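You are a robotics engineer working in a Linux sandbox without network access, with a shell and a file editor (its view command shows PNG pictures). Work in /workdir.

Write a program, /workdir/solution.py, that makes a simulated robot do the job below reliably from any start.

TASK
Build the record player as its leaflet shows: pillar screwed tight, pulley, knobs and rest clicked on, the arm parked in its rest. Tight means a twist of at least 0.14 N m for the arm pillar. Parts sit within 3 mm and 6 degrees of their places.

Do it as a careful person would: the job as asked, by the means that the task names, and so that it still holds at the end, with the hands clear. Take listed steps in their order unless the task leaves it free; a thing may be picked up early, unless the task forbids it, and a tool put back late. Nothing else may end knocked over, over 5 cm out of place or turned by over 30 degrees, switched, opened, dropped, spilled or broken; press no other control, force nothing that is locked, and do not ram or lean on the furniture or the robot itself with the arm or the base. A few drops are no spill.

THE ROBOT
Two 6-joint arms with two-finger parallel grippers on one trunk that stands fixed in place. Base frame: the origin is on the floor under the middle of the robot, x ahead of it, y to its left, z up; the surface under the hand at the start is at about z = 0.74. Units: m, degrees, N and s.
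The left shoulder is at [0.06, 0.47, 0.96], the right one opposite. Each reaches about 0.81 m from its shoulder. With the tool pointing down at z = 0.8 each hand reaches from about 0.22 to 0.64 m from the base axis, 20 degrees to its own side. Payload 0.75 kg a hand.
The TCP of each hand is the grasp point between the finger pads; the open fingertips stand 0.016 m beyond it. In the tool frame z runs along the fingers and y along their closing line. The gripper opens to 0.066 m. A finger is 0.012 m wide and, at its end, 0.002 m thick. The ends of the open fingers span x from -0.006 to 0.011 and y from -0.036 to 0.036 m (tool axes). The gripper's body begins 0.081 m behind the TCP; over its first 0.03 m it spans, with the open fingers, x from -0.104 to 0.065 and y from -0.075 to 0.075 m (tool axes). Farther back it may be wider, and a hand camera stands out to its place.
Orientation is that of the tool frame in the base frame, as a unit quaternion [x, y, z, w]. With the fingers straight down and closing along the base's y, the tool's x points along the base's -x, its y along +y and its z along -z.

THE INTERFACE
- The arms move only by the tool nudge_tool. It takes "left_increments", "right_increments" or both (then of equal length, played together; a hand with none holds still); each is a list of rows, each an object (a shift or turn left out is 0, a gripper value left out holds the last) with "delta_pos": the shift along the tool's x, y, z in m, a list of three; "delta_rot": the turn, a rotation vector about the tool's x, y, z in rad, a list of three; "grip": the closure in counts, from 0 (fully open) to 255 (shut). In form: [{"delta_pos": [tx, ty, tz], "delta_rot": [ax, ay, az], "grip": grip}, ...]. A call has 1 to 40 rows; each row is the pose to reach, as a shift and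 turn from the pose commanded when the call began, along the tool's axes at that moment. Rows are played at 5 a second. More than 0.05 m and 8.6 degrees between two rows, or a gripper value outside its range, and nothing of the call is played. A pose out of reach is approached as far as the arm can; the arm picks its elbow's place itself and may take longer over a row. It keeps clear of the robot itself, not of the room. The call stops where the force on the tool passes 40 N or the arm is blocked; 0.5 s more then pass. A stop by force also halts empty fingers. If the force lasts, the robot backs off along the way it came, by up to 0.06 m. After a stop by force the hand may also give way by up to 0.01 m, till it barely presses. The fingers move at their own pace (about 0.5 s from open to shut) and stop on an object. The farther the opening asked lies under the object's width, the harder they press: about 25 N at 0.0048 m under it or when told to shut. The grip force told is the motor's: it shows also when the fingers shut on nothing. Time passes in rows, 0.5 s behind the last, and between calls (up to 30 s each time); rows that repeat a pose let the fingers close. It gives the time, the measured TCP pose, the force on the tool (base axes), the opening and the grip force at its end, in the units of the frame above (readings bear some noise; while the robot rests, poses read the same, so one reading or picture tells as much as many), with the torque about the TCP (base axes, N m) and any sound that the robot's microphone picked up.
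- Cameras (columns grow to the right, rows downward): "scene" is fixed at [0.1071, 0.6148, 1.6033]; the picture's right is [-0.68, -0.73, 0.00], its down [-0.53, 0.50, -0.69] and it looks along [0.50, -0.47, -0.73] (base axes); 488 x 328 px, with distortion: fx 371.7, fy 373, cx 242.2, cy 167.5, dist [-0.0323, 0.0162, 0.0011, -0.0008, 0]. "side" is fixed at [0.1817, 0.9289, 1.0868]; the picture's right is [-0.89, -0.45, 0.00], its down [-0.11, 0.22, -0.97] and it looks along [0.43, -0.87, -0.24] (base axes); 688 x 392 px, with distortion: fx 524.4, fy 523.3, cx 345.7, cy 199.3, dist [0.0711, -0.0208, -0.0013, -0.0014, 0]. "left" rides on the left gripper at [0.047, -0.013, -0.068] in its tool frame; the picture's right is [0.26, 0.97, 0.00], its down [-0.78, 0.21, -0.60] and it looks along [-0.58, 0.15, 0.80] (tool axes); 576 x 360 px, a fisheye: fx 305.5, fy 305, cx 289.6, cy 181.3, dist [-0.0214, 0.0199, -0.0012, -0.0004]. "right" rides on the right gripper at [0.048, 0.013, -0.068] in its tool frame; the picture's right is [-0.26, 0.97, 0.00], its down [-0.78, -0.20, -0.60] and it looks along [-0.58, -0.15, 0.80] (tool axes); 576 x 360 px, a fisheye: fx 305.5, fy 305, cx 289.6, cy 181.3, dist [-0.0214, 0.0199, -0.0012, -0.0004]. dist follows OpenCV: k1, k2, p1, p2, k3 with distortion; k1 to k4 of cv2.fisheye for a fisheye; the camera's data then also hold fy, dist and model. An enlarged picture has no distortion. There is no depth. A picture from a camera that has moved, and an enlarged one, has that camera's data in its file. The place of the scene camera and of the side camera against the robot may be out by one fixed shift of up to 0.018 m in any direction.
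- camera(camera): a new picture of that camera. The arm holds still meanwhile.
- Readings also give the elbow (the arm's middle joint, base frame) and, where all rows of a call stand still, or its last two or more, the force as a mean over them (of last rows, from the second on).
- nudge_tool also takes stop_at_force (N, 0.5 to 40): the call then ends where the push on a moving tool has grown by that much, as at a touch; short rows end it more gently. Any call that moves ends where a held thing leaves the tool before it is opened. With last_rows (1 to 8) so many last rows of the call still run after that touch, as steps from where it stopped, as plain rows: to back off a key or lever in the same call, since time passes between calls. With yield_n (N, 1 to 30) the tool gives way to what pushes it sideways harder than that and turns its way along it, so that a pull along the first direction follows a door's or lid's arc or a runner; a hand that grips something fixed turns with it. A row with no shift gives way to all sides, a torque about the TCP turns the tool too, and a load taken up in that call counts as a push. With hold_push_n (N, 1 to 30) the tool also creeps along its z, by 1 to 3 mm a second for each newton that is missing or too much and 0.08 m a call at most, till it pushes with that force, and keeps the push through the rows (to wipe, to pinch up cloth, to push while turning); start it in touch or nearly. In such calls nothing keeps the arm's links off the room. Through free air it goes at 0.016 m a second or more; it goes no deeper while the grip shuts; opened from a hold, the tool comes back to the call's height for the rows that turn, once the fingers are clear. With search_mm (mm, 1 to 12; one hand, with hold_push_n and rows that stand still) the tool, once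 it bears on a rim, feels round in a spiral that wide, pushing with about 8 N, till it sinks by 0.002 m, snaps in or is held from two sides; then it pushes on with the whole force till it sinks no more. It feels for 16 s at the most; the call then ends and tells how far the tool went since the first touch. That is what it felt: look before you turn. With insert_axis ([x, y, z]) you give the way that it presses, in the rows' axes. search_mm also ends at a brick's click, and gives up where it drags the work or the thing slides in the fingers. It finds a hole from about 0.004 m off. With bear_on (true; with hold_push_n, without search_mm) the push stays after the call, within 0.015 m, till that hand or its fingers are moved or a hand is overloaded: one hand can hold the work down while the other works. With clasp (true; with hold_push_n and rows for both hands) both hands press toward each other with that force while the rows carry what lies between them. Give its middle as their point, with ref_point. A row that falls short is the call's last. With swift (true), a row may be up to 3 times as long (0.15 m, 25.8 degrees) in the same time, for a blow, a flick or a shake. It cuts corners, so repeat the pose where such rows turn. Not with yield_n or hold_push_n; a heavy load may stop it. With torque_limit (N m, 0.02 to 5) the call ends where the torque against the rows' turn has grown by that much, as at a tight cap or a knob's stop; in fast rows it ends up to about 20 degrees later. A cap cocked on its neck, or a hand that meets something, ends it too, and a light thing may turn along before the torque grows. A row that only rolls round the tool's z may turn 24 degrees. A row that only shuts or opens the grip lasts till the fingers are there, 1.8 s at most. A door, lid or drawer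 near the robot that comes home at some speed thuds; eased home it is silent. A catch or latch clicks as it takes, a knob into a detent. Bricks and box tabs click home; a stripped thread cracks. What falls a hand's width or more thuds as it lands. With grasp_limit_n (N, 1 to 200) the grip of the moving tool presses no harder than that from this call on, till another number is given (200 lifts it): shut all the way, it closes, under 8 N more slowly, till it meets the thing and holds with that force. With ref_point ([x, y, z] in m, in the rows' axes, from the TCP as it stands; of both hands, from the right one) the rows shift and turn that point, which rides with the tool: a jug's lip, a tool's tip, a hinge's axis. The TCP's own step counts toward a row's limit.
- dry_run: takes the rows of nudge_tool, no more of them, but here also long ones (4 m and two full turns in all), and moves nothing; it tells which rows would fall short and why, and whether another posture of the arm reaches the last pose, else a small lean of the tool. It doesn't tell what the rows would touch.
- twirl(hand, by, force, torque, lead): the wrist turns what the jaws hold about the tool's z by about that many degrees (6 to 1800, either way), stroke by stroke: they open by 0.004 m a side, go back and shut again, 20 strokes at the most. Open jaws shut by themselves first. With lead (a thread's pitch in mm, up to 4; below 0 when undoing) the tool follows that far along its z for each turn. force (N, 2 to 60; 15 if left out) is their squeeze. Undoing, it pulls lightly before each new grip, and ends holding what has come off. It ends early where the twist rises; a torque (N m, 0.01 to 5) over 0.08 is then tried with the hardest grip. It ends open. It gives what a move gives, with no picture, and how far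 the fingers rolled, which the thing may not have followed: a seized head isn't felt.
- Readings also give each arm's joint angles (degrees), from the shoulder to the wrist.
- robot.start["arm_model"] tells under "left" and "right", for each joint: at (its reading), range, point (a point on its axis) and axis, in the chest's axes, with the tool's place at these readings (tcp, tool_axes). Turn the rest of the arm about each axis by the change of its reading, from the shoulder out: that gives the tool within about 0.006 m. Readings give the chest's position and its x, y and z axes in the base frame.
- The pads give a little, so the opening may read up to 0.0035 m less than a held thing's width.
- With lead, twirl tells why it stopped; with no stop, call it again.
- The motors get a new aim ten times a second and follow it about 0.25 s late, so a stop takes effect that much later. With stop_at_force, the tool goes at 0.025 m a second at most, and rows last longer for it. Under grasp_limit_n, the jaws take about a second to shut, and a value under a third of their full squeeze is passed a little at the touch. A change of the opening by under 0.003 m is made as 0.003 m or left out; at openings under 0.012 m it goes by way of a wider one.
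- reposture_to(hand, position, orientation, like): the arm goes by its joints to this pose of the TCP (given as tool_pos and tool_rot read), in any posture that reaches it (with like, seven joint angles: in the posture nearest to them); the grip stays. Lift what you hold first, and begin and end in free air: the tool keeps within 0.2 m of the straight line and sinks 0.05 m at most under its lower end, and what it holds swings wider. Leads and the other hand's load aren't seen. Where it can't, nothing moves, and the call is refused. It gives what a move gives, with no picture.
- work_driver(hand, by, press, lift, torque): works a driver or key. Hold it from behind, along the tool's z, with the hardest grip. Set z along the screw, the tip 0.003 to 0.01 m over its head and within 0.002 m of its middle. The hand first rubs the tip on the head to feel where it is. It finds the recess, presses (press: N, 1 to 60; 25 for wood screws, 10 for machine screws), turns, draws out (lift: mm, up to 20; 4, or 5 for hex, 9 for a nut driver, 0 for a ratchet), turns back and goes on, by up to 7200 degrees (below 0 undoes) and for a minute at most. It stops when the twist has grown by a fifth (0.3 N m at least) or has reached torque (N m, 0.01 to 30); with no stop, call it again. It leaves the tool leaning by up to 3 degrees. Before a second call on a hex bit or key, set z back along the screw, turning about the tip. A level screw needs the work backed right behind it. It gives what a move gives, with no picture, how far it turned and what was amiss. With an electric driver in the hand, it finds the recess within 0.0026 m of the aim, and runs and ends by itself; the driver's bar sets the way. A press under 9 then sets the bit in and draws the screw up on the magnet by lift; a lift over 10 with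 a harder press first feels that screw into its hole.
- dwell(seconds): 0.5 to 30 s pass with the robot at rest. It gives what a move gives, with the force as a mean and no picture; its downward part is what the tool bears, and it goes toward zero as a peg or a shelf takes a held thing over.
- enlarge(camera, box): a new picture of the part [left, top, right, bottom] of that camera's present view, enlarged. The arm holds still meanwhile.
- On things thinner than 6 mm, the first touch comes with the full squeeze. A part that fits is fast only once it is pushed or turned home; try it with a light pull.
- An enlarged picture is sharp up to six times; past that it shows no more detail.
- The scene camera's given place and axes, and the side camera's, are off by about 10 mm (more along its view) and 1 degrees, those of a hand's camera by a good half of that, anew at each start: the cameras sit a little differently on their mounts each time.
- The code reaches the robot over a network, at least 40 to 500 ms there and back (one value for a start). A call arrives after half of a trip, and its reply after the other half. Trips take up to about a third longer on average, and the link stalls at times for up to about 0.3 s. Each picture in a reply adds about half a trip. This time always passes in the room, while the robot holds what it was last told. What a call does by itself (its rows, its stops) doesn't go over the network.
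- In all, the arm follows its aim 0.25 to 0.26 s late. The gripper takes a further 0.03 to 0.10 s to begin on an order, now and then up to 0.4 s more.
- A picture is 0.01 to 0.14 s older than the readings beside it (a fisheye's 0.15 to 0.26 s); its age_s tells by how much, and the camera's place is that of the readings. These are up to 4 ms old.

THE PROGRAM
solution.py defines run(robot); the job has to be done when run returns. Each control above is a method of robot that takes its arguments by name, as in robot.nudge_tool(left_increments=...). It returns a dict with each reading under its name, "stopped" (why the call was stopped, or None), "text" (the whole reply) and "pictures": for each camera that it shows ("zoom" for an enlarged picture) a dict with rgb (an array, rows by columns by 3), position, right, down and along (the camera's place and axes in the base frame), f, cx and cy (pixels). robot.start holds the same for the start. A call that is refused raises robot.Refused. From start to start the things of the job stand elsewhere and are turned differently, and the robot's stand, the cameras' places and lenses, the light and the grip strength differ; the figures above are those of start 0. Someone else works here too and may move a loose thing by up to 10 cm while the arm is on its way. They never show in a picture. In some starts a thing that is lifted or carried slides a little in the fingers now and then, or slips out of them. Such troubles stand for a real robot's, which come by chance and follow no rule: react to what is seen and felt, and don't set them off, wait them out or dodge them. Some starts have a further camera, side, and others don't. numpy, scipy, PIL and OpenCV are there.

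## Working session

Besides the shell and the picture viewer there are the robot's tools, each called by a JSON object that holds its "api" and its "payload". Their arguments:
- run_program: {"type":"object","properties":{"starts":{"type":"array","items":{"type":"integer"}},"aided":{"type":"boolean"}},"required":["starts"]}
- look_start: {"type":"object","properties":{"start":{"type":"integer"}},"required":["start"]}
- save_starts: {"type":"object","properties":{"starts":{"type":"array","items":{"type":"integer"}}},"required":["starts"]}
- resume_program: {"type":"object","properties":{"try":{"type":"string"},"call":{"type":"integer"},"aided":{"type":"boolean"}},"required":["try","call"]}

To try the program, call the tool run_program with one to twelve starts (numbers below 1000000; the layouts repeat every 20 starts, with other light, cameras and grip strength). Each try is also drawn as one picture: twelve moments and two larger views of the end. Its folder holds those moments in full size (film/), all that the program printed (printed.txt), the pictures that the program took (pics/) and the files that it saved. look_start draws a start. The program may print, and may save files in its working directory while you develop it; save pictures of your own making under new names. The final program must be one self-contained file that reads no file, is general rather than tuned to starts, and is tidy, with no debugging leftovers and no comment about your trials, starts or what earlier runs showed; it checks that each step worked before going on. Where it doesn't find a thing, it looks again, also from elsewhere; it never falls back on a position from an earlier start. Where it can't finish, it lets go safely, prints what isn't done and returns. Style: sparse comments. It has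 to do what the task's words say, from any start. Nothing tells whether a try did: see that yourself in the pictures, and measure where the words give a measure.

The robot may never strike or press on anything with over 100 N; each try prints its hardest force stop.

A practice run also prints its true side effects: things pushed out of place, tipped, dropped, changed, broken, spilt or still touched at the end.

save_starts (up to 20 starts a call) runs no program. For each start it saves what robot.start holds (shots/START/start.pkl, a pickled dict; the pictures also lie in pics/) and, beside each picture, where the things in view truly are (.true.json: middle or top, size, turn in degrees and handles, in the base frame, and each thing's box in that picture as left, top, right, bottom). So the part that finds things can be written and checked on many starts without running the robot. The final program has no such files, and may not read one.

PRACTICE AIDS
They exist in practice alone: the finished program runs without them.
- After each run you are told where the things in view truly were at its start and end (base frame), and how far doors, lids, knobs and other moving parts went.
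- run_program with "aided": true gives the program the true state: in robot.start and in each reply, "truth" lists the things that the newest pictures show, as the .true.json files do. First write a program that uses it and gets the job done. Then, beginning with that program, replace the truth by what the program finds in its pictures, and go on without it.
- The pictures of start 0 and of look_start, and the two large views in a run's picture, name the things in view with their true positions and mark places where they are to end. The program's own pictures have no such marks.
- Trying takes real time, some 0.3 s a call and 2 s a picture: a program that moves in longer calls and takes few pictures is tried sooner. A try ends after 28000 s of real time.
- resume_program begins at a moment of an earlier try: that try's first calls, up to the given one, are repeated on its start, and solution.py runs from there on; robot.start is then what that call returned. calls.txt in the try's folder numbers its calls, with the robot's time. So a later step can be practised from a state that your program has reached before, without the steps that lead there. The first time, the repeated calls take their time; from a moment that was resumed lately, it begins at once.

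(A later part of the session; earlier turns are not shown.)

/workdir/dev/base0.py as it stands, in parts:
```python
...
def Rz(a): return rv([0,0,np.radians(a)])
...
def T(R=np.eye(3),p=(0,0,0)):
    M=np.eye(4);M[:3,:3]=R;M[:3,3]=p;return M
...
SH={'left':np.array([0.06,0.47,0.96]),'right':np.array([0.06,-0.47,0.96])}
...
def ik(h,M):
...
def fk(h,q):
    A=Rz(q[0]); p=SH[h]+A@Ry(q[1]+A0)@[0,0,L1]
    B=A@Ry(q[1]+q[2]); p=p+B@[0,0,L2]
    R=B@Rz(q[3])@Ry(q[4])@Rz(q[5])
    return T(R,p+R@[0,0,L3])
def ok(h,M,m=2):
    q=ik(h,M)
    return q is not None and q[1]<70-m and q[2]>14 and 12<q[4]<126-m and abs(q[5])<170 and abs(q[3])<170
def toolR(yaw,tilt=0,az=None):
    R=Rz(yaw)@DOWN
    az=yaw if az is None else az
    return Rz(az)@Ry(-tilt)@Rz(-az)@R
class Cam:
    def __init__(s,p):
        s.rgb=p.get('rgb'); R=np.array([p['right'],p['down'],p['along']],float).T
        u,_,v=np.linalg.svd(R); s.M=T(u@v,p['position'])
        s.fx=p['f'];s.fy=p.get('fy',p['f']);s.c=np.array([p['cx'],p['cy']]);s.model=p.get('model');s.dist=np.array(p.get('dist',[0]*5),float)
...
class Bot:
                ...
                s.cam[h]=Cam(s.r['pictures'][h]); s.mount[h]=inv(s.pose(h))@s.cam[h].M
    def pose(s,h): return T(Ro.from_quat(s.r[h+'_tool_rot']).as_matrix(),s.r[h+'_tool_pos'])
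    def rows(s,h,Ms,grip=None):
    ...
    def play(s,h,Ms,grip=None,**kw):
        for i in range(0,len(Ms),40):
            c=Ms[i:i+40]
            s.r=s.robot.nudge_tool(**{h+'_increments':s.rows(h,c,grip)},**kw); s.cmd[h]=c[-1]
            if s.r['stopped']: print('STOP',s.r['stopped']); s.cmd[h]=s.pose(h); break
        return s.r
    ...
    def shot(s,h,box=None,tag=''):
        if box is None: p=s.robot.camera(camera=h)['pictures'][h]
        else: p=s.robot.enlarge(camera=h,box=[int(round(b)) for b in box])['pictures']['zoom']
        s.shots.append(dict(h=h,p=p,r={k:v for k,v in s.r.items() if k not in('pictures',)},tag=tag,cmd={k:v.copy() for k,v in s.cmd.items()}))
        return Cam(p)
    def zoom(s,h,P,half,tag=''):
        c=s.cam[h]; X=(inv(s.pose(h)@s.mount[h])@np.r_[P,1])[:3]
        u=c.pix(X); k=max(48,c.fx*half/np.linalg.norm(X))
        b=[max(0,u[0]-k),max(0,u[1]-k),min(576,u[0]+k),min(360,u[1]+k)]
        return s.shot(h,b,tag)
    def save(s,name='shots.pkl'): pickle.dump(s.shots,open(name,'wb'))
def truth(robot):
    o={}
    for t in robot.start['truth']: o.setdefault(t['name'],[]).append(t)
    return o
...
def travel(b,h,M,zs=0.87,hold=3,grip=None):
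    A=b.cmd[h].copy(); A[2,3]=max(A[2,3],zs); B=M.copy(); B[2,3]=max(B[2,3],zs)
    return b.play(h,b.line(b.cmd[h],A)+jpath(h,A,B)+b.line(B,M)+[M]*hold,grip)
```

View /workdir/pics/m.png

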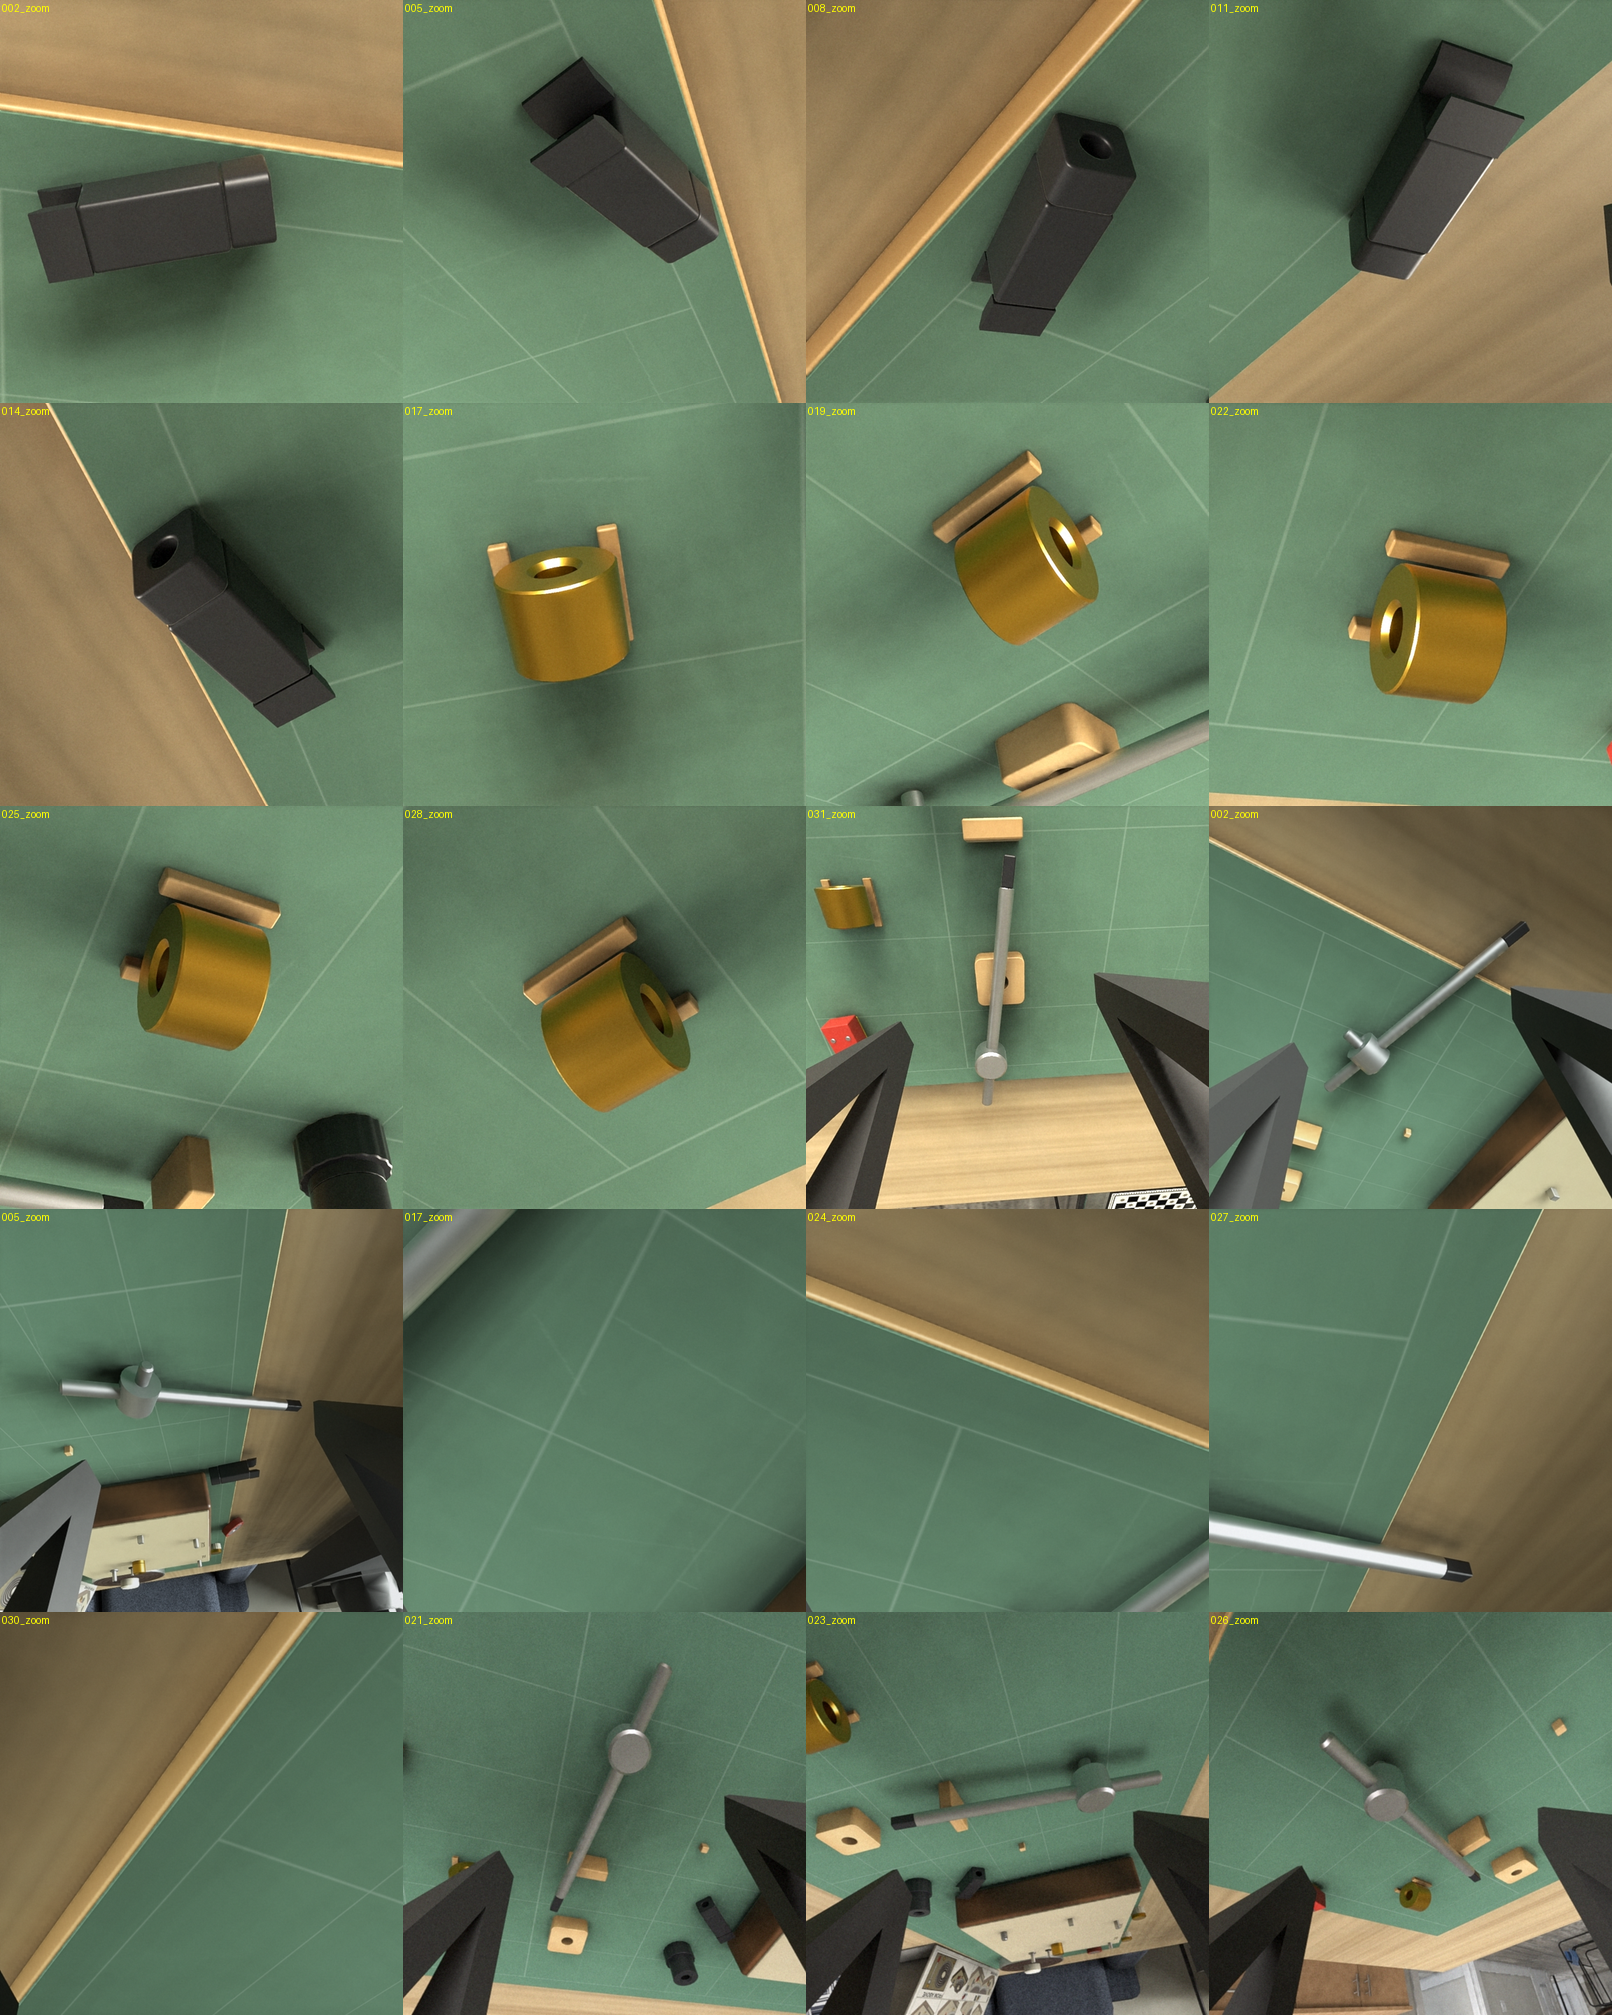

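```bash
mkdir -p /workdir/src; cd /workdir/src; cat > a_geom.py <<'EOF'
import itertools

import cv2
import numpy as np
from scipy.spatial import ConvexHull
from scipy.spatial.transform import Rotation

MM = 0.001
EX, EY, EZ = np.eye(3)
inv = np.linalg.inv
norm = np.linalg.norm


def unit(v):
    v = np.asarray(v, float)
    return v / (norm(v, axis=-1, keepdims=True) + 1e-12)


def rot(vec):
    return cv2.Rodrigues(np.asarray(vec, float))[0]


def rotvec(R):
    return Rotation.from_matrix(R).as_rotvec()


def turn(axis, degrees):
    return rot(np.asarray(axis, float) * np.radians(degrees))


def frame(R=None, p=(0, 0, 0)):
    M = np.eye(4)
    if R is not None:
        M[:3, :3] = R
    M[:3, 3] = p
    return M


def apply(M, points):
    return np.asarray(points) @ M[:3, :3].T + M[:3, 3]


def shifted(M, d):
    return frame(M[:3, :3], M[:3, 3] + d)


def angle(a, b):
    return np.degrees(np.arccos(np.clip(unit(a) @ unit(b), -1, 1)))


def heading(v):
    return np.degrees(np.arctan2(v[1], v[0]))


def wrap(degrees):
    return (degrees + 180) % 360 - 180


def swing(a, b):
    """The shortest rotation that takes direction a to direction b."""
    return rot(unit(np.cross(a, b)) * np.radians(angle(a, b)))


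def apart(A, B):
    """Distance in m and angle in degrees between two poses."""
    c = (np.trace(A[:3, :3].T @ B[:3, :3]) - 1) / 2
    return norm(A[:3, 3] - B[:3, 3]), np.degrees(np.arccos(np.clip(c, -1, 1)))


def step(M, x):
    """Pose M shifted by x[:3] and turned by x[3:], both along its own axes."""
    return M @ frame(rot(x[3:6]), x[:3])
EOF
cat > b_vision.py <<'EOF'
class View:
    """A picture with its lens and the camera's pose."""

    def __init__(self, picture, pose=None):
        self.rgb = np.asarray(picture["rgb"])
        self.focal = np.array([picture["f"], picture.get("fy", picture["f"])], float)
        self.centre = np.array([picture["cx"], picture["cy"]], float)
        self.model = picture.get("model")
        self.dist = np.array(picture.get("dist", [0] * 5), float)
        u, _, v = np.linalg.svd(np.array([picture[k] for k in ("right", "down", "along")], float).T)
        self.told = frame(u @ v, picture["position"])
        self.pose = self.told if pose is None else pose
        self.blockers = []
        self._tones = {}

    def pixel(self, X):
        xy = X[..., :2]
        k = self.dist
        if self.model == "fisheye":
            r = norm(xy, axis=-1, keepdims=True) + 1e-12
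            t = np.arctan2(r, X[..., 2:])
            xy = xy / r * t * np.polyval([k[3], k[2], k[1], k[0], 1], t * t)
        else:
            xy = xy / np.maximum(X[..., 2:], 1e-4)
            if self.model:
                r2 = np.minimum((xy * xy).sum(-1, keepdims=True), 2)
                xy = xy * (1 + r2 * (k[0] + r2 * k[1]))
        return xy * self.focal + self.centre

    def project(self, points):
        return self.pixel((np.asarray(points) - self.pose[:3, 3]) @ self.pose[:3, :3])

    def inside(self, uv, margin=2):
        h, w = self.rgb.shape[:2]
        return (uv[..., 0] > margin) & (uv[..., 0] < w - 1 - margin) & (uv[..., 1] > margin) & (uv[..., 1] < h - 1 - margin)

    def tones(self, blur):
        if blur not in self._tones:
            self._tones[blur] = cv2.GaussianBlur(np.log(self.rgb.astype(np.float32) + 30), (0, 0), blur)
        return self._tones[blur]


def sample(image, uv):
    flat = uv.reshape(len(uv), -1, 2).astype(np.float32)
    out = cv2.remap(image, flat[..., 0], flat[..., 1], cv2.INTER_LINEAR, borderMode=cv2.BORDER_REPLICATE)
    return out.reshape(uv.shape[:-1] + image.shape[2:])


class Solid:
    """A convex body."""

    def __init__(self, corners, paint=None):
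        hull = ConvexHull(corners)
        self.corners = np.asarray(corners)[hull.vertices]
        self.planes = hull.equations[np.unique(np.round(hull.equations, 5), axis=0, return_index=True)[1]]
        self.paint = paint

    def hides(self, eye, points, grow=-0.12 * MM):
        n, d = self.planes[:, :3], self.planes[:, 3] - grow
        start, slope = n @ eye + d, (points - eye) @ n.T
        t = -start / np.where(np.abs(slope) < 1e-12, 1e-12, slope)
        enter = np.where(slope < 0, t, 0).max(1)
        return np.maximum(enter, 0) < np.where(slope >= 0, t, 1).min(1).clip(max=1)

    def gap(self, points):
        return (points @ self.planes[:, :3].T + self.planes[:, 3]).max(-1)


class Shape:
    """A rigid thing as convex solids and the edges that show on it; built in mm."""

    def __init__(self, pitch=1.5):
        self.pitch = pitch
        self.solids, self.limbs = [], []
        self.points, self.tangents = np.zeros((0, 3)), np.zeros((0, 3))
        self.facing = np.zeros((0, 3))

    def _edge(self, points, tangents, at, facing=(0, 0, 0)):
        at = np.eye(4) if at is None else at
        self.points = np.vstack([self.points, apply(at, points) * MM])
        self.tangents = np.vstack([self.tangents, tangents @ at[:3, :3].T])
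        self.facing = np.vstack([self.facing, np.broadcast_to(facing, points.shape) @ at[:3, :3].T])

    def line(self, a, b, at=None, pitch=None):
        a, b = np.array(a, float), np.array(b, float)
        n = max(2, int(norm(b - a) / (pitch or self.pitch) + 0.37))
        t = (np.arange(n)[:, None] + 0.5) / n
        self._edge(a + t * (b - a), np.tile(unit(b - a), (n, 1)), at)

    def outline(self, corners, at=None, pitch=None):
        for a, b in zip(corners, np.roll(corners, 1, 0)):
            self.line(a, b, at, pitch)

    def ring(self, r, z, at=None, facing=0, pitch=None):
        n = max(14, int(2 * np.pi * r / (pitch or self.pitch)))
        a = (np.arange(n) + 0.5) * 2 * np.pi / n
        c, s = np.cos(a), np.sin(a)
        self._edge(np.c_[r * c, r * s, z + 0 * a], np.c_[-s, c, 0 * a], at, (0, 0, facing))

    def lathe(self, profile, paint, at=None, rings=None, pitch=None):
        """A convex body of revolution through the (radius, height) points."""
        at = np.eye(4) if at is None else at
        a = np.arange(24) * np.pi / 12
        self.solids.append(Solid(apply(at, np.vstack([np.c_[r * np.cos(a), r * np.sin(a), z + 0 * a] for r, z in profile])) * MM, paint))
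        for i in range(len(profile)) if rings is None else rings:
            self.ring(*profile[i], at, pitch=pitch)
        for (r0, z0), (r1, z1) in zip(profile, profile[1:]):
            n = int(abs(z1 - z0) / (pitch or self.pitch) + 0.37)
            if n > 1:
                t = (np.arange(n) + 0.5) / n
                self.limbs.append((frame(at[:3, :3], at[:3, 3] * MM), (r0 + t * (r1 - r0)) * MM, (z0 + t * (z1 - z0)) * MM))

    def block(self, x, y, z, paint, at=None, edges=True, pitch=None):
        corners = np.array(list(itertools.product(x, y, z)), float)
        self.solids.append(Solid(apply(np.eye(4) if at is None else at, corners) * MM, paint))
        for i, j in itertools.combinations(range(8), 2):
            if edges and i ^ j in (1, 2, 4):
                self.line(corners[i], corners[j], at, pitch)

    def add(self, other, pose):
        """Join another shape, placed at a pose in m."""
        R = pose[:3, :3]
        self.points = np.vstack([self.points, apply(pose, other.points)])
        self.tangents = np.vstack([self.tangents, other.tangents @ R.T])
        self.facing = np.vstack([self.facing, other.facing @ R.T])
        self.solids += [Solid(apply(pose, s.corners), s.paint) for s in other.solids]
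        self.limbs += [(pose @ at, r, z) for at, r, z in other.limbs]
        return self

    @property
    def corners(self):
        return np.vstack([s.corners for s in self.solids])

    def edges(self, eye):
        """Edge samples and their tangents for an eye at this place, and which of them face it."""
        points, tangents = [self.points], [self.tangents]
        for at, r, z in self.limbs:
            e = (eye - at[:3, 3]) @ at[:3, :3]
            half = np.arccos(np.clip(r / (np.hypot(e[0], e[1]) + 1e-9), 0, 1))
            for a in (np.arctan2(e[1], e[0]) + half, np.arctan2(e[1], e[0]) - half):
                points.append(apply(at, np.c_[r * np.cos(a), r * np.sin(a), z]))
                tangents.append(np.where(half[:, None] > 0, at[:3, 2], 0))
        points = np.vstack(points)
        front = np.ones(len(points), bool)
        front[:len(self.points)] = ((eye - self.points) * self.facing).sum(1) >= 0
        return points, np.vstack(tangents), front


def visible_edges(view, shape, pose):
    """Indices, places, pixels and picture normals of the edge samples that show in a view."""
    to_camera = inv(view.pose) @ pose
    eye = inv(to_camera)[:3, 3]
    points, tangents, front = shape.edges(eye)
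    X = apply(to_camera, points)
    uv = view.pixel(X)
    keep = np.flatnonzero(front & view.inside(uv, 3) & (X[:, 2] > 0.01) & (norm(np.cross(unit(points - eye), tangents), axis=1) > 0.15))
    for solid in shape.solids:
        keep = keep[~solid.hides(eye, points[keep])]
    for solid, place, grow in view.blockers:
        to_solid = inv(place) @ to_camera
        keep = keep[~solid.hides(apply(to_solid, eye), apply(to_solid, points[keep]), grow)]
    along = unit(view.pixel(apply(to_camera, points[keep] + 1e-5 * tangents[keep])) - uv[keep])
    return keep, points[keep], uv[keep], np.c_[-along[:, 1], along[:, 0]]


def find_edges(view, uv, normals, reach):
    """For each sample, the offset along its normal to the likeliest picture edge, and that edge's strength."""
    stride = max(0.5, reach / 12)
    offsets = np.arange(-reach * 1.6, reach * 1.6 + 1e-6, stride)
    image = view.tones(0.8 if reach < 9 else 1.6 if reach < 20 else 3.0)
    sideways = np.c_[normals[:, 1], -normals[:, 0]][:, None] * max(1.5, reach / 6)
    spots = uv[:, None] + offsets[None, :, None] * normals[:, None]
    slope = np.gradient(sum(sample(image, spots + k * sideways) for k in (-1, 0, 1)) / 3, axis=1)
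    strength = norm(slope, axis=2) / stride * (1 if reach < 9 else 1.5 if reach < 20 else 2.4)
    a, b, c = strength[:, :-2], strength[:, 1:-1], strength[:, 2:]
    merit = ((b >= a) & (b > c)) * b ** 2 / (b ** 2 + 0.05 ** 2) * np.exp(-(offsets[1:-1] / reach) ** 2)
    rows, best = np.arange(len(uv)), merit.argmax(1)
    a, b, c = a[rows, best], b[rows, best], c[rows, best]
    fine = np.clip(0.5 * (a - c) / np.minimum(a - 2 * b + c, -1e-9), -0.5, 0.5)
    return offsets[1:-1][best] + fine * stride, (merit.max(1) > 0) * b ** 2 / (b ** 2 + 0.035 ** 2)


def edge_jacobian(view, pose, points, uv, normals):
    to_camera = inv(view.pose) @ pose
    X = apply(to_camera, points)
    shift = np.stack([((view.pixel(X + 1e-6 * axis) - uv) * normals).sum(1) / 1e-6 for axis in to_camera[:3, :3].T], 1)
    return np.c_[shift, np.cross(points, shift)]
EOF
cat > ../dev/dv.py <<'EOF'
import glob,pickle,json,time,sys,os
for f in sorted(glob.glob('/workdir/src/[a-c]_*.py')): exec(compile(open(f).read(),f,'exec'))
np.set_printoptions(precision=3,suppress=True,linewidth=170)
def shots(run):
    S=pickle.load(open(f'/workdir/runs/{run}/shots.pkl','rb'))
    for s in S:
        s['v']=View(s['p']); h=s['h']; r=s['r']
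        if h in('left','right'): s['tool']=frame(Rotation.from_quat(r[h+'_tool_rot']).as_matrix(),r[h+'_tool_pos'])
    return S
def loadview(png):
    p=json.load(open(png[:-4]+'.json')); p['rgb']=cv2.imread(png)[:,:,::-1].copy(); return View(p)
def draw(view,items,scale=1,text=None):
    im=cv2.resize(view.rgb,None,fx=scale,fy=scale,interpolation=cv2.INTER_CUBIC) if scale!=1 else view.rgb.copy()
    im=np.ascontiguousarray(im)
    for (shape,pose),col in zip(items,[(255,0,255),(0,255,255),(255,255,0),(0,0,255)]*9):
        k,P,uv,n=visible_edges(view,shape,pose)
        for u in (uv+0.5)*scale-0.5: cv2.circle(im,tuple(int(x) for x in np.round(u*8)),8,col,-1,cv2.LINE_AA,3)
    if text: cv2.putText(im,text,(4,16),0,0.5,(255,255,0),1,cv2.LINE_AA)
    return im
def sheet(ims,cols=3,scale=1,out='/workdir/pics/m.png'):
    if scale!=1: ims=[cv2.resize(i,None,fx=scale,fy=scale,interpolation=cv2.INTER_AREA) for i in ims]
    h=max(i.shape[0] for i in ims);w=max(i.shape[1] for i in ims);rows=(len(ims)+cols-1)//cols
    M=np.zeros((rows*h,cols*w,3),np.uint8)
    for k,i in enumerate(ims): M[k//cols*h:k//cols*h+i.shape[0],k%cols*w:k%cols*w+i.shape[1]]=i if i.ndim==3 else i[...,None]
    cv2.imwrite(out,M[:,:,::-1])
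def sfit(view,shape,pose,reaches=(40,28,20,14,9,6,4,3,2,2),sig=(0.02,0.1)):
    lam=np.diag([1/sig[0]**2]*3+[1/sig[1]**2]*3)
    for reach in reaches:
        k,P,uv,n=visible_edges(view,shape,pose)
        if len(k)<6: return pose,0
        d,w=find_edges(view,uv,n,reach); J=edge_jacobian(view,pose,P,uv,n); x=np.zeros(6)
        for _ in range(5):
            r=d-J@x; W=w/(1+(r/(reach*0.35))**2)**2/(reach*0.35)**2
            x=np.linalg.solve(J.T@(J*W[:,None])+lam,J.T@(W*d))
        pose=step(pose,x)
    return pose,float(np.mean(w*np.exp(-(d-J@x)**2/2)))
def bundle(build,par,free,views,poses,reaches=(6,4,3,3,2,2,2),sig=0.7):
    """joint fit of shape parameters and one pose for each view"""
    par=dict(par); poses=list(poses)
    for reach in reaches:
        shape=build(par); alt=[build({**par,k:par[k]+1e-3}) for k in free]; rows=[]
        for v,M in zip(views,poses):
            k,P,uv,n=visible_edges(v,shape,M); d,w=find_edges(v,uv,n,reach); J=edge_jacobian(v,M,P,uv,n)
            eye=apply(inv(M),v.pose[:3,3])
            Js=np.stack([(J[:,:3]*(a.edges(eye)[0][k]-P)).sum(1)/1e-3 for a in alt],1)
            rows.append((J,Js,d,w))
        xs=[np.zeros(6) for _ in views]; y=np.zeros(len(free))
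        for _ in range(4):
            H=np.eye(len(free))/sig**2; g=np.zeros(len(free)); keep=[]
            for (J,Js,d,w),x in zip(rows,xs):
                r=d-J@x-Js@y; W=w/(1+(r/(reach*0.4))**2)**2/(reach*0.4)**2
                A=inv(J.T@(J*W[:,None])+np.diag([1/0.01**2]*3+[1/0.05**2]*3)); B=J.T@(Js*W[:,None]); a=J.T@(W*d)
                H+=Js.T@(Js*W[:,None])-B.T@A@B; g+=Js.T@(W*d)-B.T@A@a; keep.append((A,B,a))
            y=np.linalg.solve(H,g); xs=[A@(a-B@y) for A,B,a in keep]
        for k,dy in zip(free,y): par[k]+=dy
        poses=[step(M,x) for M,x in zip(poses,xs)]
    sd=np.sqrt(np.diag(inv(H)))
    print(' '.join(f'{k}={par[k]:.2f}({s:.2f})' for k,s in zip(free,sd)))
    return par,poses
EOF
cat > ../dev/m1.py <<'EOF'
from dv import *
S=shots('004_start6')
pl=Shape(4); pl.block((-124,124),(-94,94),(-1,0),'cream',edges=False); pl.outline([(-124,-94,0),(124,-94,0),(124,94,0),(-124,94,0)])
M0=frame(turn(EZ,-4),[0.411,0.149,0.789])
out=[];acc=[]
for s in S[:11]:
    v=s['v']; M,sc=sfit(v,pl,M0)
    print(sc,(M[:3,3]-M0[:3,3])*1000,np.degrees(rotvec(M[:3,:3]@M0[:3,:3].T)))
    out.append(draw(v,[(pl,M)]))
sheet(out,4,0.6)
EOF
cd ../dev; python3 m1.py
```

```text
0.8781821810460382 [  8.964 -20.457  -3.695] [-2.464 -3.239 -0.244]
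0.8679476839392755 [  5.149 -13.899  -6.031] [-2.824 -2.637 -0.295]
0.9044707309835944 [-1.402 -9.833 -7.376] [-3.565 -1.814 -0.377]
0.8779126049147193 [ -7.599 -10.195  -8.603] [-3.836 -1.655 -0.482]
0.8394550947161247 [  7.552 -26.012  -1.946] [-2.29  -3.584 -0.198]
0.6799288992575074 [  3.332 -24.223  -1.646] [-5.158 -2.486 -1.23 ]
0.8950866479734025 [ -4.285 -27.356  -5.266] [-3.075 -3.171 -0.464]
0.8094759860798983 [  7.454 -17.605 -12.184] [-3.327 -3.288 -0.821]
0.6252291084584202 [ -1.468 -15.042  15.131] [ 0.607 -3.58   0.646]
0.9313397481926983 [ -4.858 -10.131  -7.653] [-2.696 -0.298 -0.838]
0.47979928893229085 [17.281  1.363  5.201] [-8.276 -3.742  0.176]
```

View /workdir/pics/m.png

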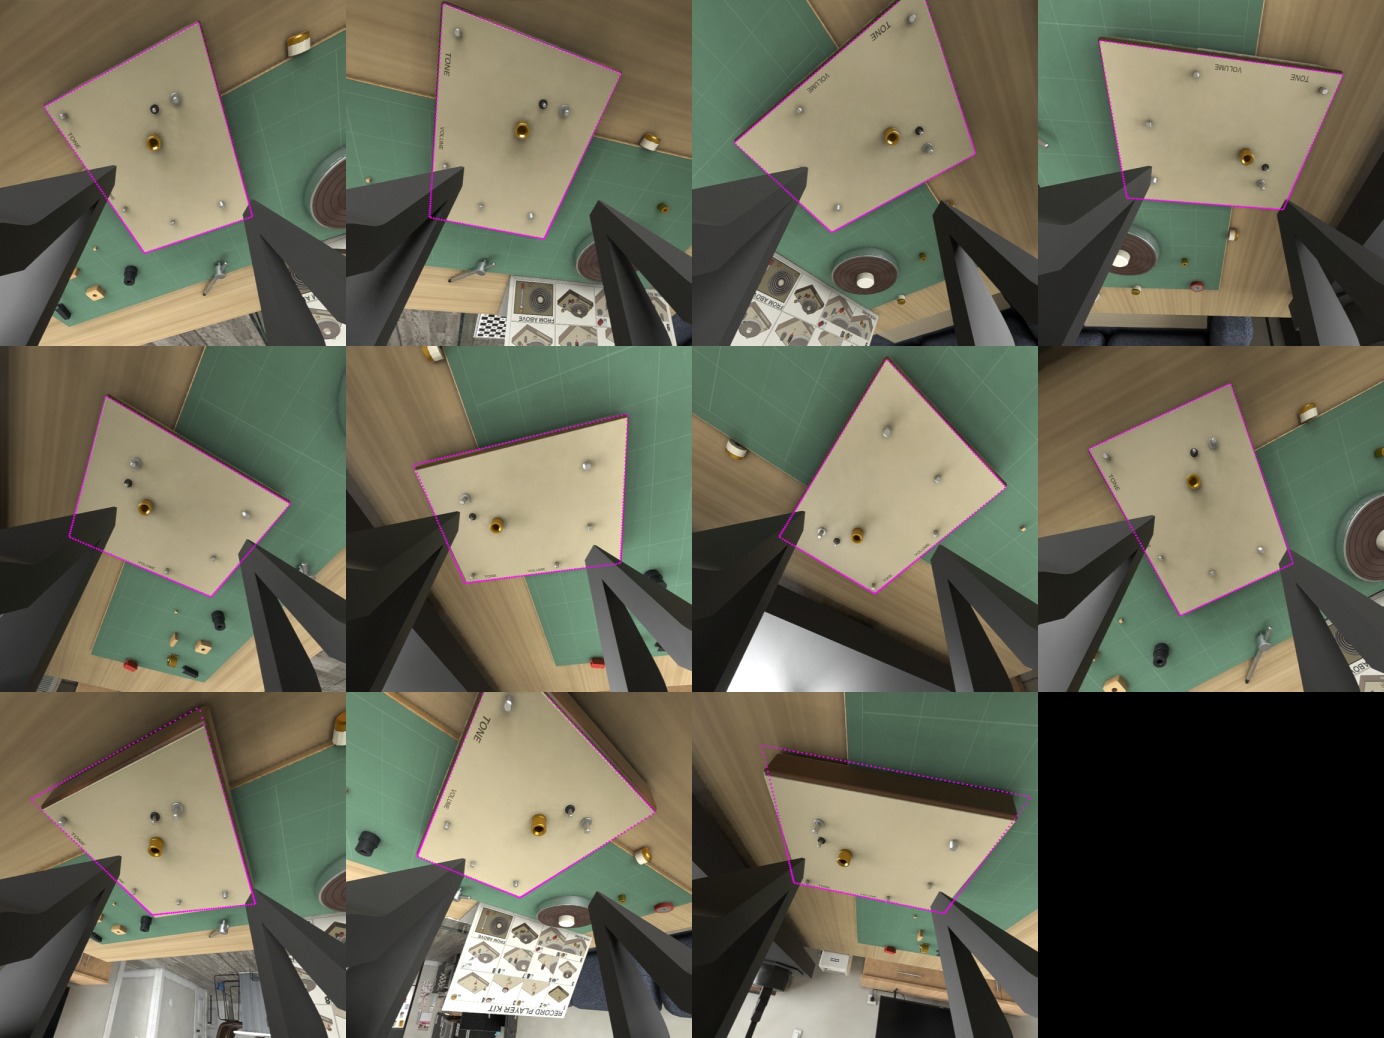

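```bash
cd /workdir/dev; cat > m2.py <<'EOF'
from dv import *
S=shots('004_start6')
pl=Shape(4); pl.block((-124,124),(-94,94),(-1,0),'cream',edges=False); pl.outline([(-124,-94,0),(124,-94,0),(124,94,0),(-124,94,0)])
M0=frame(turn(EZ,-4),[0.411,0.149,0.789])
acc=[]
g=np.stack(np.meshgrid(np.arange(-130,130,0.25),np.arange(100,-100,-0.25)),-1); G=np.concatenate([g,0*g[...,:1]],-1)*MM
for i in (0,1,2,3,4,6,9):
    v=S[i]['v']; M,sc=sfit(v,pl,M0)
    uv=v.project(apply(M,G)); acc.append(sample(v.rgb,uv))
im=np.ascontiguousarray(np.median(acc,0).astype(np.uint8))
for x in range(-120,130,10):
    cv2.line(im,((x+130)*4,0),((x+130)*4,800),(90,90,160),1); cv2.putText(im,str(x),((x+130)*4-10,12),0,0.35,(255,255,0))
for y in range(-90,100,10):
    cv2.line(im,(0,(100-y)*4),(1040,(100-y)*4),(90,90,160),1); cv2.putText(im,str(y),(0,(100-y)*4+3),0,0.35,(255,255,0))
sheet([im],1)
EOF
python3 m2.py
```

```text
(no output)
```

View /workdir/pics/m.png

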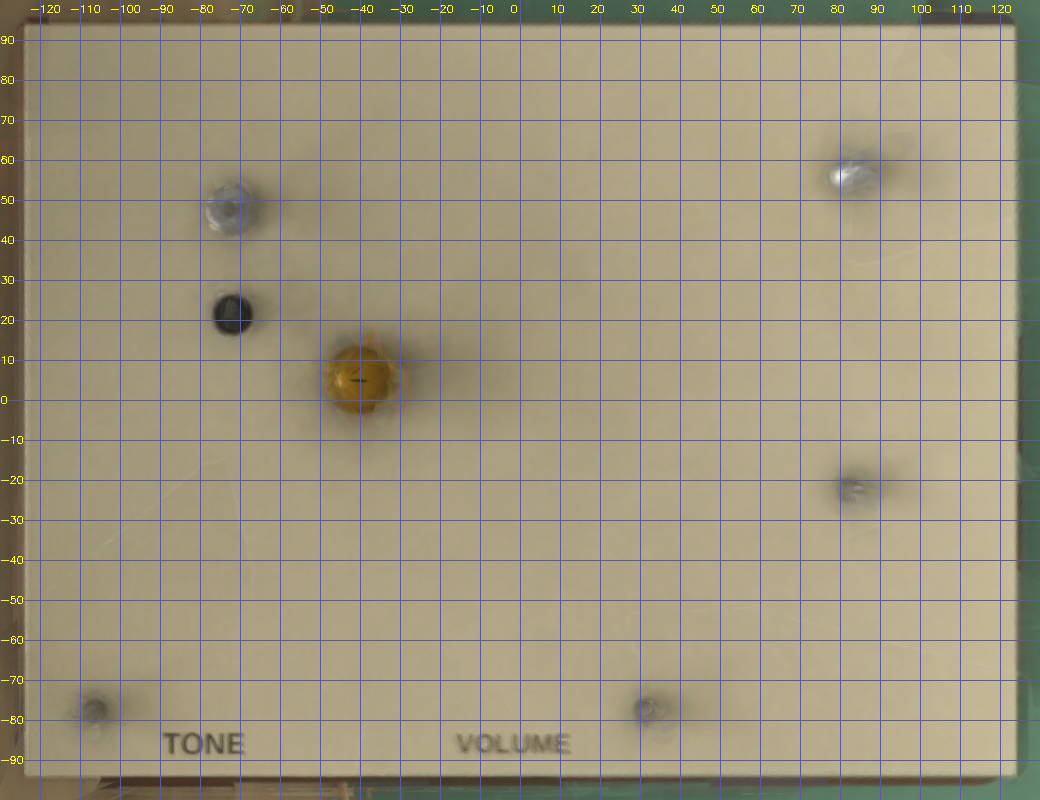

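```bash
cd /workdir; cat > solution.py <<'EOF'
import sys; sys.path.insert(0,'/workdir/dev')
from base0 import *
def run(robot):
    b=Bot(robot); tr=truth(robot)
    pt=tr['player plinth'][0]; pl=T(Rz(pt['yaw']),np.array(pt['centre'])*[1,1,0]+[0,0,0.789]); key=round(pt['centre'][0],3)
    def lookpose(h,P,d,yaw,tilt):
        az=np.degrees(np.arctan2(*(P-SH[h])[1::-1])); R=toolR(az+yaw,tilt)
        m=b.mount[h]; ray=m[:3,:3]@unit([0,-0.25,1]); return T(R,P-R@(m[:3,3]+d*ray))
    WIDE=[120,0,450,300]
    if key==0.411:
        h='left'
        for n,xy in dict(motor=(-72,30),bear=(-40,5),k1=(-107,-77),k2=(32,-77),stud=(82,56),peg=(82,-22)).items():
            P=(pl@np.r_[np.array(xy)/1000,0.005,1])[:3]+[0.003,-0.008,0]
            for yaw,tilt in [(0,20),(75,30),(-75,30)]:
                M=lookpose(h,P,0.15,yaw,tilt)
                if not ok(h,M): print('skip',n,yaw); continue
                travel(b,h,M); b.shot(h,WIDE,'wide'); b.zoom(h,P,0.025,n)
    elif key==0.433:
        rng=np.random.default_rng(1)
        for h in ('left','right'):
            n=0; home=b.cmd[h]
            o='right' if h=='left' else 'left'; s=1 if o=='left' else -1
            travel(b,o,T(toolR(0),[0.35,0.45*s,0.95]))
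            while n<16:
                P=pl[:3,3]+np.r_[rng.uniform(-0.05,0.05,2),0]
                M=lookpose(h,P,rng.uniform(0.2,0.33),rng.uniform(-130,130),rng.uniform(-10,35))
                if not ok(h,M): continue
                n+=1; travel(b,h,M); b.shot(h,WIDE,'cal')
                if n%4==0:
                    for ax in range(3):
                        for sg in (1,-1):
                            N=M.copy(); N[ax,3]+=0.012*sg
                            b.play(h,[N,N,M,M,M]); b.shot(h,WIDE,'back%d%+d'%(ax,sg))
    elif key==0.449:
        for h in SH:
            s=1 if h=='left' else -1
            travel(b,h,T(toolR(0),[0.33,0.25*s,0.86]))
            for g in (0,80,160,220,255):
                b.play(h,[b.cmd[h]]*3,g); b.shot(h,[140,30,440,300],'fing'); b.shot(h,None,'fish')
        travel(b,'left',T(toolR(-90,70),[0.35,0.22,0.97]),grip=0)
        for g in (0,200):
            for yaw in (0,90,180):
                travel(b,'right',T(toolR(yaw),[0.33,-0.12,0.9]),grip=g)
                b.zoom('left',np.array([0.33,-0.12,0.97]),0.16,'grip')
    else:
        h='left'
        for P in ([0.4,0.15,0.85],[0.35,0.4,0.85],[0.43,0.03,0.85]):
            M=T(toolR(-30),P); travel(b,h,M); q=ik(h,M)
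            rng=np.random.default_rng(2)
            for mode in ('plain','dither1','dither2','dither3'):
                E=[];Q=[]
                for i in range(6):
                    N=M.copy(); N[:3,3]+=unit(rng.normal(size=3))*0.008
                    if not ok(h,N,0): N=M.copy(); N[:2,3]+=[-0.004,0.006]
                    rows=[N,N,M]
                    if mode=='plain': rows+=[M]*3
                    else:
                        amp={'dither1':[1,-0.8,0.62,-0.48,0.36,-0.26,0.18,-0.1,0],'dither2':[1,1,-0.7,-0.7,0.45,0.45,-0.3,-0.3,0.15,0],'dither3':[1,-0.7,0.45,-0.25,0]}[mode]
                        rows+=[fk(h,q+a*np.array([0.6,-0.6,0.8,1.0,1.0,1.0])) for a in amp]
                    b.play(h,rows); E.append((b.pose(h)[:3,3]-M[:3,3])*1000); Q.append(ik(h,b.pose(h))-q)
                print(P,mode,'mean',np.mean(E,0),'sd',np.std(E,0),'q',np.mean(Q,0),np.std(Q,0))
            for i in range(4):
                b.r=robot.dwell(seconds=1); print('   dwell',(b.pose(h)[:3,3]-M[:3,3])*1000)
            for j in range(6):
                out=[]
                for sg in (1,-1):
                    d=np.zeros(6); d[j]=2.0*sg
                    if not ok(h,fk(h,q+d),0): continue
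                    b.play(h,[fk(h,q+d)]*2+[fk(h,q+d*k) for k in (0.6,0.3,0.1,0,0,0)]); out.append((ik(h,b.pose(h))-q)[j]); out.append(b.r[h+'_force'])
                print('   joint',j,out)
    b.save()
EOF
```

```text
(no output)
```

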